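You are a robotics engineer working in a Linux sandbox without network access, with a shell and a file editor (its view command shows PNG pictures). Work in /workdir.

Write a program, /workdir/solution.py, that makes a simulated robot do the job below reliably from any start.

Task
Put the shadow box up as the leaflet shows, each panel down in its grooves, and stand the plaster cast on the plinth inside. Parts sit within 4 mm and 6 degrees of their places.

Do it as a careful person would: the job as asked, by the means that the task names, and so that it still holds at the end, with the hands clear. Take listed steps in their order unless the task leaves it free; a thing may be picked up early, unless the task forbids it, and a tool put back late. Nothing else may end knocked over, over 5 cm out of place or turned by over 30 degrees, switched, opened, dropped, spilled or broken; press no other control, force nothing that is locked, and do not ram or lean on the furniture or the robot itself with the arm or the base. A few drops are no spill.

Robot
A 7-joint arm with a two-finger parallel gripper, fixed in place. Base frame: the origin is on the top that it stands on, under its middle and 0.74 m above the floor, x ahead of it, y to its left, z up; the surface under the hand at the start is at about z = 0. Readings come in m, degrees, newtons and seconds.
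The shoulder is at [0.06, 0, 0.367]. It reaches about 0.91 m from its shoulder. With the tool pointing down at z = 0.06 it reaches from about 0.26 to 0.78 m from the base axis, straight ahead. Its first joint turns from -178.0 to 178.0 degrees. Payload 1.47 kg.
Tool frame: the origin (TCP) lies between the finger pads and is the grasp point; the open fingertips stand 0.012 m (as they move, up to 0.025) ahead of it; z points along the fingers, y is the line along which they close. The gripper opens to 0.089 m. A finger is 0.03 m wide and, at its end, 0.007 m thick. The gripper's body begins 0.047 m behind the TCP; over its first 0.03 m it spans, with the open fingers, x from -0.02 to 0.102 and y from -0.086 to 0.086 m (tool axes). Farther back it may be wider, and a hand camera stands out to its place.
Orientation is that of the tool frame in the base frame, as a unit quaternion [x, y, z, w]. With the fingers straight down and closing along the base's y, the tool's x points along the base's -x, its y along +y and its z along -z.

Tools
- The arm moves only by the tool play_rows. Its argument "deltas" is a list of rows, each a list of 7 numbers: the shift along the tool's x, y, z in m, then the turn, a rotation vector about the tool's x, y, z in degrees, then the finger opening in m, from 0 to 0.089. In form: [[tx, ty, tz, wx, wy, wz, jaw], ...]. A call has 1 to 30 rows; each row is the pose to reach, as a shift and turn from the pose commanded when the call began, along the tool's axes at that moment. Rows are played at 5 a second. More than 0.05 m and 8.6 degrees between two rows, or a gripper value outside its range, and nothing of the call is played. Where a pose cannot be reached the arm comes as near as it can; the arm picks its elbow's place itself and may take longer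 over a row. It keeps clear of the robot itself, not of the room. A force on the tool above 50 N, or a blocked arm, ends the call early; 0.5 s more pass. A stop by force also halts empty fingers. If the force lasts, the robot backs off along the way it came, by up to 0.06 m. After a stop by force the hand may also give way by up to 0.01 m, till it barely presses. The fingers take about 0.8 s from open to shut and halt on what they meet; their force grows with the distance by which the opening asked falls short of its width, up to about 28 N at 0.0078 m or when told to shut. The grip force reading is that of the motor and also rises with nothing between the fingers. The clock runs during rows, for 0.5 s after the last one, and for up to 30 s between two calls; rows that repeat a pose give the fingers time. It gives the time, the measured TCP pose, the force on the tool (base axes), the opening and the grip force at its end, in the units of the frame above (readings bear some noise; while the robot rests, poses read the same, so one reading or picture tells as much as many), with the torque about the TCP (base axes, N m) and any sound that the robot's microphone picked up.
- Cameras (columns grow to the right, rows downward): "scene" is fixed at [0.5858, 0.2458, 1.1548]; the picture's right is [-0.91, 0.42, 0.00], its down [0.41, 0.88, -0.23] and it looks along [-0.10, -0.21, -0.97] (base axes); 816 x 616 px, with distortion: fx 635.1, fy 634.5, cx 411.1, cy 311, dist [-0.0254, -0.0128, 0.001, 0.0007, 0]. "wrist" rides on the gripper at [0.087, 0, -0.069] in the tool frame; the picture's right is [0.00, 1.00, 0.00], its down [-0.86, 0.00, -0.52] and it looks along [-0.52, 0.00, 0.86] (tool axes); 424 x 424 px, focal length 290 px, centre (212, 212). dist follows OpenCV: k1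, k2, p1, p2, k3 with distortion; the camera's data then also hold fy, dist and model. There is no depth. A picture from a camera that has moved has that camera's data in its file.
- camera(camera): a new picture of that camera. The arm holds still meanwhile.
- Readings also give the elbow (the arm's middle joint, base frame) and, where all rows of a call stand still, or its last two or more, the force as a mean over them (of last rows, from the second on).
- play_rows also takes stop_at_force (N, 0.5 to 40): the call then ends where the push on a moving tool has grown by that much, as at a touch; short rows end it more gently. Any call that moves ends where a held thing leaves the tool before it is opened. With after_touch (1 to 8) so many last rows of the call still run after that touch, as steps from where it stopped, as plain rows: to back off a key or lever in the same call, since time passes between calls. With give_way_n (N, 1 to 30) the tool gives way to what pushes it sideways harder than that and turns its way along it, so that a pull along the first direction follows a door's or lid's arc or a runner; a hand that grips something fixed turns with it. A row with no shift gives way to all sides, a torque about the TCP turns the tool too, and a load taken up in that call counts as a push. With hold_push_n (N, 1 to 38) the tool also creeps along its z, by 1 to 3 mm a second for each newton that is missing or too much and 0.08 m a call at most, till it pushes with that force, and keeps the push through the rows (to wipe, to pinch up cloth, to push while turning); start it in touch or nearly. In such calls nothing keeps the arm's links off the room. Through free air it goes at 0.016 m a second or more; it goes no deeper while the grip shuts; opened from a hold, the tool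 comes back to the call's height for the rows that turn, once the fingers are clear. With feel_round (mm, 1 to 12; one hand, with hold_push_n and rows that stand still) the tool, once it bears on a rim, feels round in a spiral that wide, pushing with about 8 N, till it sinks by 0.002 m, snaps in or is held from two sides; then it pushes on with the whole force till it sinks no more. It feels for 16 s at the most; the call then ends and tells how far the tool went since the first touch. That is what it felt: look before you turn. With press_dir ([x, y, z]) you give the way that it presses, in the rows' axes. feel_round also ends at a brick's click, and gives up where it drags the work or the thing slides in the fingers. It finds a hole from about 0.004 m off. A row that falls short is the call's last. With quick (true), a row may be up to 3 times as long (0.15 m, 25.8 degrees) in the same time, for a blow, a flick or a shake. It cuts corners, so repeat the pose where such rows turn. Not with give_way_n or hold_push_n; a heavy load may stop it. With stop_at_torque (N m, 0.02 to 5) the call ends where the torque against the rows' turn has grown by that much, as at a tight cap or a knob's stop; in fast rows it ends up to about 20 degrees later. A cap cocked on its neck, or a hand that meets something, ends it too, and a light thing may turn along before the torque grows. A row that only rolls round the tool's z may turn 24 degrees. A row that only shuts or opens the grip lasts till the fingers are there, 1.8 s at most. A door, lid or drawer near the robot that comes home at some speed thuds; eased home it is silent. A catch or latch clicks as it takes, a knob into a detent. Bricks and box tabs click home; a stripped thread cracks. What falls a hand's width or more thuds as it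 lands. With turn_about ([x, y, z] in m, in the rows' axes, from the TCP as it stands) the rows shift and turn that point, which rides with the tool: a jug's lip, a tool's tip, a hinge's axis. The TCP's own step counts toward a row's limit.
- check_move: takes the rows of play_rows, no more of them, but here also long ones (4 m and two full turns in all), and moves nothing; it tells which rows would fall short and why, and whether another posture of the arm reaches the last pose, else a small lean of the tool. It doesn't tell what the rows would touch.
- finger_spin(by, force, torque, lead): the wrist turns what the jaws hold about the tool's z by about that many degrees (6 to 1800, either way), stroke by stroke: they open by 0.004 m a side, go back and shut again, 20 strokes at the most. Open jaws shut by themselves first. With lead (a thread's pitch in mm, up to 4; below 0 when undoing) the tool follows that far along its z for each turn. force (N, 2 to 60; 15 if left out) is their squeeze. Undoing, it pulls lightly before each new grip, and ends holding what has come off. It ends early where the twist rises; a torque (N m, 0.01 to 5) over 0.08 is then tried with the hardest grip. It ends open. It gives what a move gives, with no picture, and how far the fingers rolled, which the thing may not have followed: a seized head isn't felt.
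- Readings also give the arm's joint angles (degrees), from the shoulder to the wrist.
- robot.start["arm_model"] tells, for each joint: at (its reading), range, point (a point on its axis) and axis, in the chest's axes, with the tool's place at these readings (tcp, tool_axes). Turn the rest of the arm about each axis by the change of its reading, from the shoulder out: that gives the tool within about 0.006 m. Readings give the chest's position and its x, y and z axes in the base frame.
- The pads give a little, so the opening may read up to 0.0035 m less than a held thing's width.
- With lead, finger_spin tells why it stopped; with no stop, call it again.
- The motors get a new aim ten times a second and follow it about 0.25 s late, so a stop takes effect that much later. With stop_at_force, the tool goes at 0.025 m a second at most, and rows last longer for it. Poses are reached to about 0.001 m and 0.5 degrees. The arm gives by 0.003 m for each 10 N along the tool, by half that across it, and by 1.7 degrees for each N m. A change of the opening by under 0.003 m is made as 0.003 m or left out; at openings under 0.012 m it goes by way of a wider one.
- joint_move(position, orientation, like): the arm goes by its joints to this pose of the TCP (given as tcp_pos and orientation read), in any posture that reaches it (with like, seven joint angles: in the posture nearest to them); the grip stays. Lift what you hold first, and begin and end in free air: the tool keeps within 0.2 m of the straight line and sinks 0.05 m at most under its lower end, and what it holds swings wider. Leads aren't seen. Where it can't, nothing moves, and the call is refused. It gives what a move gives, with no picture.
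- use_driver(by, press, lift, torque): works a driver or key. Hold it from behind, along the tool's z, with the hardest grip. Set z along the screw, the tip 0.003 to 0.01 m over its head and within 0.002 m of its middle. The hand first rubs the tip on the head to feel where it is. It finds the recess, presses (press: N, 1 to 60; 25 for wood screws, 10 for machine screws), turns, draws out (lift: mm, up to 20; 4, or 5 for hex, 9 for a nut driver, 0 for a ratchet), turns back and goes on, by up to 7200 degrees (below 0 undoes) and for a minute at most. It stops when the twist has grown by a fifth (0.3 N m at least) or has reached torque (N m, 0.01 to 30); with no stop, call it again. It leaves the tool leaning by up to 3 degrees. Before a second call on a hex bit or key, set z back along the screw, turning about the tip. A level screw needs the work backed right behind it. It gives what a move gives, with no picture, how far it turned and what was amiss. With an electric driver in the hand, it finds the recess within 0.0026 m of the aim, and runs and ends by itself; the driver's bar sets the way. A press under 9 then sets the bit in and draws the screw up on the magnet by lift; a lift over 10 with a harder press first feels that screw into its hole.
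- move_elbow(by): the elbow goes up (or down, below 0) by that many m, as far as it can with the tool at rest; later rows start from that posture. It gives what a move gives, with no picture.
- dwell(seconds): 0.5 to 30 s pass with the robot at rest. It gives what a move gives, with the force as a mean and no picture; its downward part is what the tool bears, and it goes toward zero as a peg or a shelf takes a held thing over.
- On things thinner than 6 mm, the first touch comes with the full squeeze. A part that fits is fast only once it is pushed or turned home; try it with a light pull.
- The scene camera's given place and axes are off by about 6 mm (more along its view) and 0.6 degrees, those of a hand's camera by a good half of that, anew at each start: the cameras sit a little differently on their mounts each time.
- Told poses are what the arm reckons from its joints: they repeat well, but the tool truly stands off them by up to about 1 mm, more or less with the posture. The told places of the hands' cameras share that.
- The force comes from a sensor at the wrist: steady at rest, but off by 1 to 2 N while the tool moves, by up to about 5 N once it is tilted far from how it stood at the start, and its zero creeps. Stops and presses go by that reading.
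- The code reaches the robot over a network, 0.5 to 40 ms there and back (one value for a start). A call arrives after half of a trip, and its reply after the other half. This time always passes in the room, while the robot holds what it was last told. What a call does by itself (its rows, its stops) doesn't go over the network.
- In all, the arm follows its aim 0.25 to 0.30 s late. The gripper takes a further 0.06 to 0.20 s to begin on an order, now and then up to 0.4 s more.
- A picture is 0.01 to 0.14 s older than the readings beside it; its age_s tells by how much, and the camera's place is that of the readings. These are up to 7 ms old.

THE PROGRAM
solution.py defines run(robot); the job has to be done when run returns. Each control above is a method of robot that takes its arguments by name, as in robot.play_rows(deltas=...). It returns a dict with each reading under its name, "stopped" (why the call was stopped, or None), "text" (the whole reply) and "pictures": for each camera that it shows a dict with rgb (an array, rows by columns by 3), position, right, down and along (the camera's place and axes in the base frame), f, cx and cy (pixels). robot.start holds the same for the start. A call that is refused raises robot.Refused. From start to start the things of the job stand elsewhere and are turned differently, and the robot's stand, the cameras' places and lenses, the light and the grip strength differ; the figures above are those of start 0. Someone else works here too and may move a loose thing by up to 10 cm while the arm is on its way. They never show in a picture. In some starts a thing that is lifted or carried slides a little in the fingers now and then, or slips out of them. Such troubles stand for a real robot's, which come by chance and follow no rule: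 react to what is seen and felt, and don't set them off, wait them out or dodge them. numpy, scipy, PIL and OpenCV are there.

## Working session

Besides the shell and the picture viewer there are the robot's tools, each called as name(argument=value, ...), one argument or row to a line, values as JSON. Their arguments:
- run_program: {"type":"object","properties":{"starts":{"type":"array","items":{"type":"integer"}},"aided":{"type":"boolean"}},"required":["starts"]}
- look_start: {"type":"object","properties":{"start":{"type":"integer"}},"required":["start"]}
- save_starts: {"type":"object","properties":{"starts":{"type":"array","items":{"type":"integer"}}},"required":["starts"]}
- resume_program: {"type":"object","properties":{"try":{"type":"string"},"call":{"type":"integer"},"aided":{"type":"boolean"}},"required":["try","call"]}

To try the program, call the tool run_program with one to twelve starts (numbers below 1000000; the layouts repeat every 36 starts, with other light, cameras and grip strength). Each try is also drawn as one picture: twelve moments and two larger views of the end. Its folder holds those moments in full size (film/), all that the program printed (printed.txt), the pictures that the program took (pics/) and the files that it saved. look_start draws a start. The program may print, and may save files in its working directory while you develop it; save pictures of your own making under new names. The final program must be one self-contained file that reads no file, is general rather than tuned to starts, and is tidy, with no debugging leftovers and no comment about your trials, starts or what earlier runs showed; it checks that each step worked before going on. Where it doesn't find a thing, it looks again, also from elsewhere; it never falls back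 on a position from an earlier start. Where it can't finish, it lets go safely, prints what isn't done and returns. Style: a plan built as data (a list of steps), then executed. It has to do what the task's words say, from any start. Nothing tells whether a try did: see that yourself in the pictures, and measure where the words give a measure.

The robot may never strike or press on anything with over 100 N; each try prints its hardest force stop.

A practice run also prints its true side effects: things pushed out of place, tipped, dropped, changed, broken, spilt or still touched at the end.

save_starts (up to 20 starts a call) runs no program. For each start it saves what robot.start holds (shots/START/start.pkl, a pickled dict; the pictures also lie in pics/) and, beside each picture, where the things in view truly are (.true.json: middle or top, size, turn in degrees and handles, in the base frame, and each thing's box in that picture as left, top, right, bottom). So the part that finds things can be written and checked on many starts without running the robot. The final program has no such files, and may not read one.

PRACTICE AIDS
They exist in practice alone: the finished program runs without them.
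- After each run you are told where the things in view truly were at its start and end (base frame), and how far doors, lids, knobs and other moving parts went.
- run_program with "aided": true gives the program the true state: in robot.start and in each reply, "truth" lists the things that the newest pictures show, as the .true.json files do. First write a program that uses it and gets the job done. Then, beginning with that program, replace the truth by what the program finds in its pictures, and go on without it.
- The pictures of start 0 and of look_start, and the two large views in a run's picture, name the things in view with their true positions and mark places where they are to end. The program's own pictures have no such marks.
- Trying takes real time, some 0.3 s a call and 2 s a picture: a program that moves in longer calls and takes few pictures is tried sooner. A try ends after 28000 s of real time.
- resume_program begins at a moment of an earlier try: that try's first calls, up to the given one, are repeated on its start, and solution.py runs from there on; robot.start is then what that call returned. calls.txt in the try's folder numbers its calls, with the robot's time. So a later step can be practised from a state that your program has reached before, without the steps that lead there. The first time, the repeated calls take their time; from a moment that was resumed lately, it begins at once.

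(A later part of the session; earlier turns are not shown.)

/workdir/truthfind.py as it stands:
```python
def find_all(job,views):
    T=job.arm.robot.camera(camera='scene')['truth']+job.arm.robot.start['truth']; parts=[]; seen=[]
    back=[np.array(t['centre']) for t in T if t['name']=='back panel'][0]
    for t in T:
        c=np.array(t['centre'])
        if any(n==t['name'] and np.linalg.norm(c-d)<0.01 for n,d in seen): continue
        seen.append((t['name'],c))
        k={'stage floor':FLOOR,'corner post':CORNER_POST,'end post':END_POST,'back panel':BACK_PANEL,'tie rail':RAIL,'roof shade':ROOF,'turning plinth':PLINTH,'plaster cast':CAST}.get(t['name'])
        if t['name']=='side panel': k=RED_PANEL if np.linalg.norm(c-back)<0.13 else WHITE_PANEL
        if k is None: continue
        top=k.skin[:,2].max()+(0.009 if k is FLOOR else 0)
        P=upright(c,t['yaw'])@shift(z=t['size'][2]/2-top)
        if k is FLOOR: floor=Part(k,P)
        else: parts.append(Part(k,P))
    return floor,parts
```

run_program(
  starts=[0],
  aided=true,
)

```text
start 0: the program ran to its end; ended at 27 s after 20 calls; force stops 0; side effects: none; picture: runs/008_start0/film.png
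truly, at the start (base frame, m): stage floor middle [0.412, 0.066, 0.014], turned 59.0 degrees; corner post middle [0.797, -0.126, 0.099], turned 136.0 degrees; corner post middle [0.707, -0.219, 0.099], turned 136.0 degrees; end post middle [0.752, -0.173, 0.099], turned 136.0 degrees; end post middle [0.661, -0.265, 0.099], turned 136.0 degrees; back panel middle [0.104, 0.353, 0.083], turned -137.0 degrees; side panel middle [0.166, 0.287, 0.083], turned -137.0 degrees; side panel middle [0.227, 0.221, 0.083], turned -137.0 degrees; tie rail middle [0.7, -0.138, 0.011], turned 46.0 degrees; tie rail middle [0.643, -0.115, 0.011], turned -134.0 degrees; roof shade middle [0.575, -0.076, 0.017], turned -134.0 degrees; turning plinth middle [0.35, 0.37, 0.017], turned 143.0 degrees; plaster cast middle [0.222, 0.497, 0.052], turned 5.0 degrees; leaflet middle [0.289, -0.328, 0.133], turned 134.0 degrees; parts board middle [0.639, -0.139, 0.011], turned 136.0 degrees
truly, at the end (base frame, m): stage floor middle [0.412, 0.066, 0.014], turned 59.0 degrees; corner post middle [0.797, -0.126, 0.099], turned 136.0 degrees; corner post middle [0.707, -0.219, 0.099], turned 136.0 degrees; end post middle [0.752, -0.173, 0.099], turned 136.0 degrees; end post middle [0.661, -0.265, 0.099], turned 136.0 degrees; back panel middle [0.104, 0.353, 0.083], turned -137.0 degrees; side panel middle [0.166, 0.287, 0.083], turned -137.0 degrees; side panel middle [0.227, 0.221, 0.083], turned -137.0 degrees; tie rail middle [0.7, -0.138, 0.011], turned 46.0 degrees; tie rail middle [0.643, -0.115, 0.011], turned -134.0 degrees; roof shade middle [0.575, -0.076, 0.017], turned -134.0 degrees; turning plinth middle [0.35, 0.37, 0.017], turned 143.0 degrees; plaster cast middle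 [0.222, 0.497, 0.052], turned 5.0 degrees; parts board middle [0.639, -0.139, 0.011], turned 136.0 degrees; parts board middle [0.193, 0.316, 0.014], turned 133.0 degrees; leaflet middle [0.289, -0.328, 0.133], turned 134.0 degrees
  t24 v7 cal: share 0.70 sup 882 [-1.33  0.63 -1.95 -0.19 -0.22 -0.25]
== back left post
  t24 v7 choose: 2.3651 [   0.      0.    -15.   -120.95 -120.95  -12.71]
not done: back left post a pose is out of reach
```

```bash
cd /workdir; cat runs/008_start0/printed.txt | cut -c1-200
```

```text
  t24 v7 cal: share 0.70 sup 882 [-1.33  0.63 -1.95 -0.19 -0.22 -0.25]
== back left post
  t24 v7 choose: 2.3651 [   0.      0.    -15.   -120.95 -120.95  -12.71]
not done: back left post a pose is out of reach
```

```bash
cd /workdir && ls && wc -l src/*.py devhead.py truthfind.py dev.py && cat src/10_geometry.py src/20_shapes.py src/25_kit.py
```

```text
cam.py
dev.py
devhead.py
exp1.py
exphead.py
lib0.py
mont.py
pics
runs
shots
solution.py
src
start0
t1.py
t2.py
tmp
tr.py
truthfind.py
   77 src/10_geometry.py
  134 src/20_shapes.py
  110 src/25_kit.py
  189 src/30_views.py
  129 src/40_arm.py
  215 src/60_job.py
   29 devhead.py
   15 truthfind.py
   63 dev.py
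  961 total
import itertools

import cv2
import numpy as np
from scipy.ndimage import gaussian_filter1d
from scipy.spatial import cKDTree
from scipy.spatial.transform import Rotation

MM = 0.001
DEG = np.pi / 180
UP = np.array([0.0, 0.0, 1.0])


# ---------------------------------------------------------------- poses (4 x 4 matrices)

def pose(place=(0, 0, 0), axes=np.eye(3)):
    result = np.eye(4)
    result[:3, :3] = axes
    result[:3, 3] = place
    return result


def shift(x=0.0, y=0.0, z=0.0):
    return pose((x, y, z))


def turn(axis, degrees):
    return pose(axes=Rotation.from_euler(axis, degrees, degrees=True).as_matrix())


def twist(step):
    """The pose for a shift and a rotation vector."""
    return pose(step[:3], Rotation.from_rotvec(step[3:6]).as_matrix())


def untwist(frame):
    return np.r_[frame[:3, 3], Rotation.from_matrix(frame[:3, :3]).as_rotvec()]


def inv(frame):
    return pose(-frame[:3, :3].T @ frame[:3, 3], frame[:3, :3].T)


def apply(frame, points):
    return np.asarray(points) @ frame[:3, :3].T + frame[:3, 3]


def unit(vectors):
    return vectors / (np.linalg.norm(vectors, axis=-1, keepdims=True) + 1e-12)


def heading(vector):
    return np.degrees(np.arctan2(vector[1], vector[0]))


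def wrap(degrees):
    return (degrees + 180) % 360 - 180


def tilt(frame):
    return np.degrees(np.arccos(np.clip(frame[2, 2], -1, 1)))


def upright(place, yaw=0.0):
    return pose(place) @ turn("z", yaw)


def hand_pose(place, yaw, lean=0.0):
    """Fingers down, the camera's side towards yaw; a lean raises that side."""
    return upright(place, yaw) @ turn("x", 180) @ turn("y", lean)


def spread(shifts, turns):
    """How far a pose may be off: three shifts in mm and three turns in degrees."""
    return np.r_[np.multiply(shifts, MM), np.multiply(turns, DEG)]


# ---------------------------------------------------------------- shapes (given in mm, kept in m)

class Shape:
    """A solid of boxes and at most one turned body, with the edges that a camera can see on it."""

    def __init__(self):
        self.boxes = []
        self.profile = None
        self.points = np.zeros((0, 3))
        self.tangents = np.zeros((0, 3))
        self.edge_ids = np.zeros(0, int)

    def _add_edge(self, points, tangents):
        self.edge_ids = np.r_[self.edge_ids, np.full(len(points), len(self.points))]
        self.points = np.r_[self.points, points * MM]
        self.tangents = np.r_[self.tangents, np.broadcast_to(unit(tangents), points.shape)]

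    def line(self, a, b):
        a, b = np.array(a, float), np.array(b, float)
        length = np.linalg.norm(b - a)
        count = max(2, int(length / np.clip(length / 12, 0.8, 2.5)))
        margin = min(1.2 / length, 0.35)
        self._add_edge(a + np.linspace(margin, 1 - margin, count)[:, None] * (b - a), b - a)
        return self

    def loop(self, corners, z):
        for a, b in zip(corners, corners[1:] + corners[:1]):
            self.line((*a, z), (*b, z))
        return self

    def ring(self, x, y, z, radius):
        angle = np.linspace(0, 2 * np.pi, max(20, int(radius * 3)), endpoint=False)
        cos, sin = np.cos(angle), np.sin(angle)
        self._add_edge(np.c_[x + radius * cos, y + radius * sin, z + 0 * cos], np.c_[-sin, cos, 0 * cos])
        return self

    def box(self, xs, ys, zs):
        self.boxes.append(np.sort([xs, ys, zs]).T * MM)
        return self

    def prism(self, corners, low, high):
        xs, ys = np.array(corners).T
        for corner in corners:
            self.line((*corner, low), (*corner, high))
        return self.loop(corners, low).loop(corners, high).box((min(xs), max(xs)), (min(ys), max(ys)), (low, high))

    def turned(self, profile):
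        """A body of revolution from (height, radius) pairs, bottom first."""
        self.profile = np.array(profile, float) * MM
        return self

    def radius(self, z):
        return np.interp(z, *self.profile.T, left=-1, right=-1)

    def edges(self, eye):
        """Points, directions and numbers of all edges, with the outline that is seen from eye."""
        if self.profile is None:
            return self.points, self.tangents, self.edge_ids
        z = np.arange(self.profile[0, 0] + MM, self.profile[-1, 0] - MM / 2, MM)
        radius = self.radius(z)
        slope = (self.radius(z + MM / 3) - self.radius(z - MM / 3)) / (MM * 2 / 3)
        cos = (radius + slope * (eye[2] - z)) / (np.hypot(eye[0], eye[1]) + 1e-9)
        z, radius, slope, cos = (np.tile(v[abs(cos) < 0.98], 2) for v in (z, radius, slope, cos))
        side = np.repeat([1, -1], len(z) // 2)
        angle = np.arctan2(eye[1], eye[0]) + side * np.arccos(cos)
        points = np.c_[radius * np.cos(angle), radius * np.sin(angle), z]
        tangents = unit(np.cross(np.c_[np.cos(angle), np.sin(angle), -slope], eye - points))
        return np.r_[self.points, points], np.r_[self.tangents, tangents], np.r_[self.edge_ids, side - 2]

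    def hides(self, eye, points, grow=-0.1 * MM):
        """Which of the points lie behind this solid, seen from eye."""
        rays = points - eye
        rays[abs(rays) < 1e-9] = 1e-9
        hidden = np.zeros(len(points), bool)
        for low, high in self.boxes:
            a, b = (low - grow - eye) / rays, (high + grow - eye) / rays
            enter, leave = np.minimum(a, b).max(1), np.maximum(a, b).min(1)
            hidden |= (enter < leave) & (enter < 1) & (leave > 0)
        if self.profile is not None:
            way = unit(-rays)
            nearest = ((self.profile[:, 0].mean() * UP - points) * way).sum(1)
            reach = np.maximum(nearest[:, None] + np.arange(-50, 50, 1.5) * MM, 0)
            path = points[:, None] + reach[..., None] * way[:, None]
            inside = np.hypot(path[..., 0], path[..., 1]) < self.radius(path[..., 2]) + 3 * min(grow, 0) + max(grow, 0)
            inside &= (path[..., 2] > self.profile[0, 0] - grow) & (path[..., 2] < self.profile[-1, 0] + grow)
            hidden |= inside.any(1)
        return hidden

    def distance(self, points):
        """How far each point lies outside this solid (below 0: inside)."""
        result = np.full(len(points), np.inf)
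        for low, high in self.boxes:
            gap = np.maximum(low - points, points - high)
            result = np.minimum(result, np.linalg.norm(np.maximum(gap, 0), axis=1) + np.minimum(gap.max(1), 0))
        return result

    def skin(self, step=5 * MM):
        """Points all over the surface."""
        parts = []
        for low, high in self.boxes:
            ticks = [np.linspace(a, b, int((b - a) / step) + 2) for a, b in zip(low, high)]
            grid = np.stack(np.meshgrid(*ticks), -1).reshape(-1, 3)
            parts.append(grid[((grid == low) | (grid == high)).any(1)])
        if self.profile is not None:
            z, angle = np.meshgrid(np.linspace(*self.profile[[0, -1], 0], 16), np.arange(0, 360, 15) * DEG)
            parts.append(np.stack([self.radius(z) * np.cos(angle), self.radius(z) * np.sin(angle), z], -1).reshape(-1, 3))
        return np.concatenate(parts)


def rectangle(length, width, x=0.0, y=0.0):
    return [(x + i * length / 2, y + j * width / 2) for i, j in ((1, 1), (-1, 1), (-1, -1), (1, -1))]


def fingertip(opening):
    """How far the fingertips stand ahead of the TCP."""
    return np.interp(opening, [0.0, 0.025, 0.05, 0.07, 0.089], [0.025, 0.0248, 0.0228, 0.019, 0.012])


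def hand_shape(opening):
    """Fingers, linkage, body, camera and wrist, in the tool's frame."""
    half, tip = opening / MM / 2, fingertip(opening) / MM
    link = np.interp(half, [2, 12.5, 25, 44.5], [56, 65, 75, 87])
    hand = Shape()
    for side in (1, -1):
        hand.box((-16, 16), (side * half, side * (half + 7)), (tip - 42, tip))
        hand.box((-10, 10), (side * half, side * (half + 13)), (tip - 44, tip - 9))
        hand.box((-16, 16), (side * (half + 3), side * (half + 20)), (tip - 75, tip - 42))
        hand.box((-16, 16), (side * (half + 3), side * (half + link + 20) / 2), (tip - 75, tip - 51))
        hand.box((-16, 16), (side * 20, side * link), (-100, tip - 59))
    hand.box((-26, 26), (-55, 55), (-85, -47)).box((-33, 33), (-55, 55), (-125, -85))
    hand.box((-45, 45), (-58, 58), (-260, -125)).box((-59, -30), (-22, 22), (-128, -82))
    return hand.box((76, 115), (-18, 18), (-108, -64)).box((30, 80), (-8, 8), (-132, -92))


# ---------------------------------------------------------------- the kit

SOCKET_X, SOCKET_Y = 110, 72
FLOOR_TOP = 18 * MM
POST_LENGTH, TENON, PIN = 150, 14, 20
PANEL_HEIGHT = 149
PIVOT_Y = -12


def floor_shape():
    """Origin in the middle of the top face; the front is towards -y."""
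    shape = Shape().prism(rectangle(256, 180), -18, 0).ring(0, PIVOT_Y, 9, 2.9)
    for x, y in rectangle(2 * SOCKET_X, 2 * SOCKET_Y):
        shape.loop(rectangle(15, 15, x, y), 0)
    return shape


def post_shape(corner):
    """Origin at the foot of the pin; one groove faces -y and a corner post's second one +x."""
    w, g, d = 11.9, 2.75, 6
    outline = [(w, w), (-w, w), (-w, -w), (-g, -w), (-g, -d), (g, -d), (g, -w), (w, -w)]
    if corner:
        outline += [(w, -g), (d, -g), (d, g), (w, g)]
    shape = Shape().prism(outline, -POST_LENGTH, 0).ring(0, 0, PIN, 1.9)
    return shape.box((-2.5, 2.5), (-2.5, 2.5), (0, PIN - 0.5)).box((-7, 7), (-7, 7), (-POST_LENGTH - TENON, -POST_LENGTH))


def panel_shape(length):
    """Origin in the middle of the top edge."""
    return Shape().prism(rectangle(length, 4), -PANEL_HEIGHT, 0)


def plate_shape(length, width, thickness, hole_x, hole_y):
    """Origin in the middle of the top face."""
    shape = Shape().prism(rectangle(length, width), -thickness, 0)
    return shape.ring(hole_x, hole_y, 0, 3.6).ring(-hole_x, hole_y, 0, 3.6)


def plinth_shape():
    """Origin in the middle of the top."""
    return Shape().turned([(-22, 29), (0, 29)]).ring(0, 0, 0, 29).ring(0, 0, -22, 29).ring(0, 0, 0, 16.6)


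def cast_shape():
    """Origin in the middle of the mouth."""
    profile = [(0, 16), (7, 16), (10, 11.5), (14, 10), (24, 18.5), (36, 22), (48, 22.8), (60, 19.5), (70, 11),
               (76, 10), (82, 11.5), (89, 15), (91, 15)]
    shape = Shape().turned([(z - 91, radius) for z, radius in profile])
    return shape.ring(0, 0, 0, 15).ring(0, 0, 0, 11).ring(0, 0, -91, 16)


class Kind:
    """A sort of part: its shape, the ways to hold it and how it goes into its place.

    grips are (pose of the tool on the part, width between the pads, cost); turns are the turns about its own
    z that leave it the same; entry is how far it travels from first meeting its seat till it is home."""

    def __init__(self, name, shape, grips, turns, entry, gap=8):
        self.name, self.shape, self.grips, self.entry, self.gap = name, shape, grips, entry * MM, gap * MM
        self.turns = [turn("z", degrees) for degrees in turns]
        self.skin = shape.skin()


def grips(width, depth, yaws, leans=(0,), aside=0, backs=(0,), cost=0.0):
    """Grips with the TCP depth mm under the part's origin, aside mm towards the camera and back mm less deep."""
    return [(turn("z", yaw) @ hand_pose((aside * MM, 0, -depth * MM), 0, lean) @ shift(z=-back * MM), width * MM,
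             cost + abs(lean) / 30 + (lean < 0) * 0.5 + back / 4)
            for yaw in yaws for lean in leans for back in backs]


ROUND, SQUARE, ENDS = range(0, 360, 15), range(0, 360, 90), (0, 180)
POST_GRIPS = grips(24, 15, SQUARE, (0, 12, 22, 30)) + grips(24, 30, SQUARE, (45, -45), backs=(20, 24, 28))
CAST_GRIPS = (grips(46, 38, ROUND) + grips(30, 3, ROUND, cost=2)
              + grips(46, 45, ENDS, (40, 50, 60, -30, -40, -50), backs=(0, 5, 10, 14)))

FLOOR = Kind("stage floor", floor_shape(), [], [0], 0)
CORNER_POST = Kind("corner post", post_shape(True), POST_GRIPS, [0], TENON)
END_POST = Kind("end post", post_shape(False), POST_GRIPS, [0], TENON)
PLINTH = Kind("plinth", plinth_shape(), grips(58, -2, ROUND, backs=(0, 2, 4, 6)), ROUND, 9)
CAST = Kind("cast", cast_shape(), CAST_GRIPS, ROUND, 4)
BACK_PANEL = Kind("back panel", panel_shape(206), grips(4, 20, ENDS, aside=40), ENDS, POST_LENGTH, gap=12)
RED_PANEL = Kind("red panel", panel_shape(130), grips(4, 20, ENDS), ENDS, POST_LENGTH, gap=12)
WHITE_PANEL = Kind("white panel", panel_shape(130), grips(4, 20, ENDS), ENDS, POST_LENGTH, gap=12)
RAIL = Kind("tie rail", plate_shape(168, 24, 10, SOCKET_Y, 0), grips(24, -17, ENDS, backs=(0, 1.5, 3)), ENDS, PIN, gap=6)
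ROOF = Kind("roof shade", plate_shape(244, 56, 6, SOCKET_X, 16), grips(56, -11, ENDS, aside=25), [0], PIN - 10)


class Step:
    """One part to be fitted; its place is given in the floor's frame, in mm and degrees."""

    def __init__(self, name, kind, x, y, z, yaw):
        self.name, self.kind, self.place = name, kind, upright(np.array([x, y, z]) * MM, yaw)


PLAN = [
    Step("back left post", CORNER_POST, -SOCKET_X, SOCKET_Y, POST_LENGTH, 0),
    Step("back right post", CORNER_POST, SOCKET_X, SOCKET_Y, POST_LENGTH, -90),
    Step("front left post", END_POST, -SOCKET_X, -SOCKET_Y, POST_LENGTH, 180),
    Step("front right post", END_POST, SOCKET_X, -SOCKET_Y, POST_LENGTH, 180),
    Step("plinth", PLINTH, 0, PIVOT_Y, 22, 0),
    Step("plaster cast", CAST, 0, PIVOT_Y, 22 - 4 + 91, 0),
    Step("back panel", BACK_PANEL, 0, SOCKET_Y, PANEL_HEIGHT, 0),
    Step("red panel", RED_PANEL, -SOCKET_X, 0, PANEL_HEIGHT, 90),
    Step("white panel", WHITE_PANEL, SOCKET_X, 0, PANEL_HEIGHT, 90),
    Step("left tie rail", RAIL, -SOCKET_X, 0, POST_LENGTH + 10, 90),
    Step("right tie rail", RAIL, SOCKET_X, 0, POST_LENGTH + 10, 90),
    Step("roof shade", ROOF, 0, SOCKET_Y - 16, POST_LENGTH + 16, 0),
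]
```

```bash
cd /workdir && cat src/30_views.py src/40_arm.py
```

```text
# ---------------------------------------------------------------- pictures and edge fitting

MOUNT = pose((0.0866, 0, -0.0694), [[0, -0.85599, -0.51699], [1, 0, 0], [0, -0.51699, 0.85599]])
GAMMA = 2.2


class View:
    """A picture of the wrist camera. mount_error is shared by all views and found by calibration."""

    def __init__(self, picture, opening, mount_error):
        axes = Rotation.from_matrix(np.c_[picture["right"], picture["down"], picture["along"]]).as_matrix()
        self.told = pose(picture["position"], axes)
        self.tool = self.told @ inv(MOUNT)
        self.mount_error = mount_error
        self.opening = opening
        self.focal = picture["f"]
        self.centre = np.array([picture["cx"], picture["cy"]]) - 0.5
        self.image = cv2.GaussianBlur(np.asarray(picture["rgb"], np.float32), (0, 0), 0.6)
        self.light = cv2.GaussianBlur((np.asarray(picture["rgb"], np.float32) / 255) ** GAMMA, (0, 0), 0.6)
        self.size = np.array(self.image.shape[1::-1])
        self.hand = hand_shape(opening)

    @property
    def camera(self):
        return self.told @ self.mount_error

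    def project(self, points):
        local = apply(inv(self.camera), points)
        return self.focal * local[..., :2] / np.maximum(local[..., 2:], 1e-4) + self.centre

    def in_frame(self, pixels, margin=3):
        return ((pixels > margin) & (pixels < self.size - 1 - margin)).all(-1)

    def hidden(self, points, solids, grow):
        eye = self.camera[:3, 3]
        hidden = np.zeros(len(points), bool)
        for shape, frame in solids:
            back = inv(frame)
            hidden |= shape.hides(apply(back, eye), apply(back, points), grow)
        return hidden


def sample(image, pixels, outside=0):
    pixels = pixels.astype(np.float32)
    return cv2.remap(image, pixels[..., 0], pixels[..., 1], cv2.INTER_LINEAR, borderValue=(outside,) * 4)


class Edges:
    """The edges of a shape that one view should show, and the picture's own edges across each of them."""

    STEP = 0.5

    def __init__(self, view, shape, frame, others, reach):
        self.view = view
        eye = apply(inv(frame), view.camera[:3, 3])
        local, tangents, ids = shape.edges(eye)
        points = apply(frame, local)
        pixels = view.project(points)
        along = view.project(points + 0.1 * MM * tangents @ frame[:3, :3].T) - pixels
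        keep = view.in_frame(pixels) & ~shape.hides(eye, local)
        keep &= np.linalg.norm(along, axis=1) > 0.01
        keep[keep] = self._lone(pixels[keep], unit(along[keep]), ids[keep])
        keep[keep] = ~view.hidden(points[keep], others, 1.0 * MM)
        keep[keep] = ~view.hidden(points[keep], [(finger_shape(view.opening), view.tool)], 0.0)
        self.local, self.pixels, self.ids = local[keep], pixels[keep], ids[keep]
        along = unit(along[keep])
        self.normals = along[:, ::-1] * [1, -1]
        self.offsets = np.arange(-reach, reach + self.STEP / 2, self.STEP)
        if not keep.any():
            self.weights, self.strength, self.peaks = np.zeros(0), *np.zeros((2, 0, len(self.offsets)))
            return
        crowd = cKDTree(self.pixels).query_ball_point(self.pixels, 2.0, return_length=True)
        self.weights = 1.0 / crowd
        across = self.pixels[:, None] + self.offsets[:, None] * self.normals[:, None]
        light = np.mean([sample(view.light, np.clip(across + k * along[:, None], 0, view.size - 1)) for k in (-1, 0, 1)], 0)
        slope = np.linalg.norm(gaussian_filter1d(light, 1.2, axis=1, order=1, mode="nearest"), axis=2) / self.STEP
        left, right = np.roll(slope, 1, 1), np.roll(slope, -1, 1)
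        is_peak = (slope > left) & (slope >= right)
        is_peak[:, [0, -1]] = False
        contrast = slope * 255 / GAMMA * (light.mean(2) + 1e-3) ** (1 / GAMMA - 1)
        self.strength = np.where(is_peak & (contrast > 1.2), contrast ** 2 / (contrast ** 2 + 3.0 ** 2), 0)
        self.peaks = self.offsets + self.STEP * (left - right) / (2 * np.minimum(left - 2 * slope + right, -1e-9))

    @staticmethod
    def _lone(pixels, along, ids):
        """Edges that run close beside another blur into it and can't be measured."""
        lone = np.ones(len(pixels), bool)
        if len(pixels):
            i, j = cKDTree(pixels).query_pairs(4.5, output_type="ndarray").T
            gap = abs(((pixels[i] - pixels[j]) * along[i][:, ::-1] * [1, -1]).sum(1))
            close = (ids[i] != ids[j]) & (abs((along[i] * along[j]).sum(1)) > 0.9) & (gap > 0.7) & (gap < 2.8)
            lone[i[close]] = lone[j[close]] = False
        return lone

    def linearise(self, frame, axes):
        """Where the edges now lie across their lines, and how that changes with the pose and the mount."""
        camera = self.view.camera
        points = apply(frame, self.local)
        seen = apply(inv(camera), points)
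        offset = ((self.view.project(points) - self.pixels) * self.normals).sum(1)
        slope = np.c_[self.normals, -(self.normals * seen[:, :2]).sum(1) / seen[:, 2]] * self.view.focal / seen[:, 2:]
        in_axes = slope @ camera[:3, :3].T @ axes[:3, :3]
        return offset, np.c_[in_axes, np.cross(apply(inv(axes), points), in_axes), -slope, -np.cross(seen, slope)]

    def match(self, offset, width):
        """The picture's edge nearest to each of the shape's, and how much it counts."""
        merit = self.strength * np.exp(-0.5 * np.minimum((self.peaks - offset[:, None]) / width, 9) ** 2)
        rows, best = np.arange(len(merit)), merit.argmax(1)
        return np.where(merit[rows, best] > 0, self.peaks[rows, best], offset), merit[rows, best]

    def merit_table(self, width):
        kernel = np.exp(-0.5 * ((self.offsets[:, None] - self.offsets) / width) ** 2).astype(np.float32)
        table = (self.strength.astype(np.float32)[:, :, None] * kernel).max(1)
        table[:, [0, -1]] = 0
        return table * self.weights[:, None]


def finger_shape(opening):
    """What the fingers hide from the wrist camera, with a margin on all but the pads' faces."""
    half, tip = opening / MM / 2, fingertip(opening) / MM
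    fingers = Shape()
    for side in (1, -1):
        fingers.box((-18, 18), (side * (half - 1), side * (half + 10)), (tip - 45, tip + 2))
        fingers.box((-18, 18), (side * half, side * (half + 16)), (tip - 60, tip - 7))
        fingers.box((-18, 18), (side * half, side * (half + 30)), (tip - 70, tip - 40))
    return fingers


class Fit:
    """The outcome of fitting a shape: its pose, the share of its edges that were met, and how many."""

    def __init__(self, frame, share, support, error):
        self.pose, self.share, self.support, self.error = frame, share, support, error


def search(views, shape, frame, leeway, others, axes):
    """The pose within leeway at which most of the shape's edges meet edges of the pictures."""
    rough = [Edges(view, shape, frame, others, 1.0) for view in views]
    if sum(len(edges.local) for edges in rough) < 8:
        return frame
    slopes = np.concatenate([edges.linearise(frame, axes)[1][:, :6] for edges in rough])
    reach = float(np.clip(np.round(2.5 * np.percentile(np.linalg.norm(slopes * leeway, axis=1), 80)), 4, 40))
    found = [Edges(view, shape, frame, others, reach) for view in views]
    stride = slice(None, None, max(1, len(slopes) // 350))
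    slopes = slopes[stride].astype(np.float32)
    random = np.random.default_rng(0)
    steps = random.normal(size=(5000, 6)) * leeway
    steps[0] = 0
    for width in np.geomspace(max(reach / 8, 1.0), 0.8, 5):
        table = np.concatenate([edges.merit_table(width) for edges in found])[stride]
        columns = np.rint((steps.astype(np.float32) @ slopes.T + reach) / Edges.STEP).astype(np.int32)
        merit = table[np.arange(len(table)), np.clip(columns, 0, table.shape[1] - 1)].sum(1)
        merit -= 0.005 * merit.max() * ((steps / leeway) ** 2).sum(1)
        best = steps[np.argsort(-merit)[:40]]
        jitter = np.linalg.inv(slopes.T @ slopes / len(slopes) * (2.5 / width) ** 2 + np.diag(9 / leeway ** 2))
        steps = np.r_[best, np.repeat(best, 40, 0) + random.normal(size=(1600, 6)) @ np.linalg.cholesky(jitter).T]
    return axes @ twist(best[0]) @ inv(axes) @ frame


def fit(views, shape, frame, leeway, others=(), axes=None, mount_leeway=None, widths=(1.5, 0.9, 0.6), wide=True):
    """Fits a shape's pose to the edges in the views; leeway is given along axes (else the shape's own)."""
    guess, axes = frame, frame if axes is None else axes
    if wide:
        frame = search(views, shape, frame, leeway, others, axes)
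    priors = leeway if mount_leeway is None else np.r_[leeway, mount_leeway]
    share = support = 0.0
    information = np.diag(priors ** -2.0)
    for width in widths:
        found = [Edges(view, shape, frame, others, max(4.0, round(3 * width))) for view in views]
        weights = np.concatenate([edges.weights for edges in found])
        if len(weights) < 8:
            break
        for _ in range(4):
            offsets, slopes = zip(*(edges.linearise(frame, axes) for edges in found))
            peaks, merits = zip(*(edges.match(offset, width) for edges, offset in zip(found, offsets)))
            misses, merit = np.concatenate(peaks) - np.concatenate(offsets), np.concatenate(merits)
            slopes = np.concatenate(slopes)[:, :len(priors)]
            weighted = slopes * (weights * merit / 0.7 ** 2)[:, None]
            so_far = np.r_[untwist(inv(axes) @ frame @ inv(guess) @ axes), untwist(views[0].mount_error)][:len(priors)]
            information = weighted.T @ slopes + np.diag(priors ** -2.0)
            step = np.linalg.solve(information, weighted.T @ misses - so_far / priors ** 2)
            frame = axes @ twist(step) @ inv(axes) @ frame
            if mount_leeway is not None:
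                views[0].mount_error[:] = views[0].mount_error @ twist(step[6:])
        support = (weights * merit).sum()
        share = support / weights.sum()
    return Fit(frame, share, support, np.sqrt(np.diag(np.linalg.inv(information))))


# ---------------------------------------------------------------- the arm

class Trouble(Exception):
    """A step didn't work out."""


class Kinematics:
    """Picks postures with the elbow up and the joints clear of their limits."""

    def __init__(self, start):
        model = start["arm_model"]
        chest = pose(start["chest position"], np.transpose(start["chest axes"]))
        self.at = np.radians(model["at"])
        self.limits = np.radians(model["range"]) + np.radians([7, -7])
        self.points = apply(chest, model["point"])
        self.axes = unit(np.array(model["axis"]) @ chest[:3, :3].T)
        self.tool = chest @ pose(model["tcp"], Rotation.from_matrix(np.transpose(model["tool_axes"])).as_matrix())

    def forward(self, joints):
        """The tool's pose and its change with each joint."""
        turns = Rotation.from_rotvec(self.axes * (joints - self.at)[:, None]).as_matrix()
        frame, points, axes = np.eye(4), [], []
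        for point, axis, rotation in zip(self.points, self.axes, turns):
            points.append(apply(frame, point))
            axes.append(frame[:3, :3] @ axis)
            frame = frame @ pose(point - rotation @ point, rotation)
        frame = frame @ self.tool
        return frame, np.c_[np.cross(axes, frame[:3, 3] - np.array(points)), axes].T

    def descend(self, target, joints):
        scale = np.array([1, 1, 1, 0.3, 0.3, 0.3])
        for _ in range(40):
            frame, slopes = self.forward(joints)
            miss = scale * np.r_[target[:3, 3] - frame[:3, 3], untwist(target @ inv(frame))[3:]]
            if np.linalg.norm(miss) < 0.2 * MM:
                return joints
            slopes = slopes * scale[:, None]
            for _ in range(2):
                step = slopes.T @ np.linalg.solve(slopes @ slopes.T + 3e-4 * np.eye(6), miss)
                slopes[:, (joints + step < self.limits[:, 0]) & (joints <= self.limits[:, 0])] = 0
                slopes[:, (joints + step > self.limits[:, 1]) & (joints >= self.limits[:, 1])] = 0
            joints = np.clip(joints + step * min(1, 0.5 / (abs(step).max() + 1e-9)), *self.limits.T)
        return None

    @staticmethod
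    def strain(joints):
        """Grows with a swung elbow, a stretched or folded arm and a wrist near its limits."""
        j = np.degrees(joints)
        return (abs(j[2]) / 60 + abs(j[4]) / 120 + max(0, 48 - j[3]) / 12 + max(0, j[3] - 160) / 5
                + max(0, abs(j[6]) - 150) / 20 + max(0, -20 - j[5]) / 20)

    def posture(self, target):
        """Joint angles for this pose of the tool, or None."""
        wrist = target[:3, 3] - 0.25 * target[:3, 2] - self.points[0]
        azimuth = heading(wrist)
        roll = wrap(azimuth - heading(target[:3, 1]) - 90)
        found = []
        for swing in (0, 35, -35):
            last = np.clip(roll, -160, 160) if swing == 0 or abs(roll) < 120 else 150 * np.sign(swing)
            joints = self.descend(target, np.radians([azimuth - swing, 10, swing, 115, 0, 55, last]))
            if joints is not None:
                found.append(joints)
                if self.strain(joints) < 1:
                    break
        return min(found, key=self.strain, default=None)


class Arm:
    """Moves the robot and keeps its latest readings."""

    def __init__(self, robot):
        self.robot = robot
        self.state = robot.start
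        self.kinematics = Kinematics(robot.start)
        self.jaw = min(robot.start["opening"], 0.089)
        self.mount_error = np.eye(4)
        self.bias = np.zeros(3)

    @property
    def tool(self):
        """The tool's pose, reckoned like the places of the camera."""
        return pose(self.state["tcp_pos"] + self.bias, Rotation.from_quat(self.state["orientation"]).as_matrix())

    @property
    def opening(self):
        return self.state["opening"]

    def look(self):
        view = View(self.robot.camera(camera="wrist")["pictures"]["wrist"], self.opening, self.mount_error)
        self.bias = view.tool[:3, 3] - self.state["tcp_pos"]
        return view

    def rest(self, seconds=0.5):
        """Waits, and gives the mean force meanwhile."""
        self.state = self.robot.dwell(seconds=seconds)
        return np.array(self.state.get("mean force", self.state["force"]))

    def swing(self, target):
        """Goes to a pose by the joints, through free air."""
        joints = self.kinematics.posture(target)
        if joints is None:
            raise Trouble("a pose is out of reach")
        try:
            self.state = self.robot.joint_move(position=(target[:3, 3] - self.bias).tolist(),
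                                               orientation=Rotation.from_matrix(target[:3, :3]).as_quat().tolist(),
                                               like=np.degrees(joints).tolist())
        except self.robot.Refused as refusal:
            raise Trouble(f"a move was refused ({refusal})") from None
        return self.state["stopped"]

    def play(self, steps, **options):
        self.state = self.robot.play_rows(deltas=[[*map(float, step[:3]), *np.degrees(step[3:]).tolist(), float(self.jaw)]
                                                  for step in steps], **options)
        return self.state["stopped"]

    def glide(self, target, speed=0.15, start=None, **options):
        """Goes straight to a pose; gives the reason if it was stopped."""
        step = untwist(inv(self.tool if start is None else start) @ target)
        rows = int(max(np.linalg.norm(step[:3]) / min(speed / 5, 0.045), np.linalg.norm(step[3:]) / (7 * DEG))) + 1
        if rows > 30:
            middle = (self.tool if start is None else start) @ twist(step / 2)
            return self.glide(middle, speed, start, **options) or self.glide(target, speed, **options)
        return self.play(step * np.linspace(0, 1, rows + 1)[1:, None], **options)

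    def set_jaw(self, opening):
        self.jaw = float(np.clip(opening, 0, 0.089))
        self.play(np.zeros((2, 6)))
```

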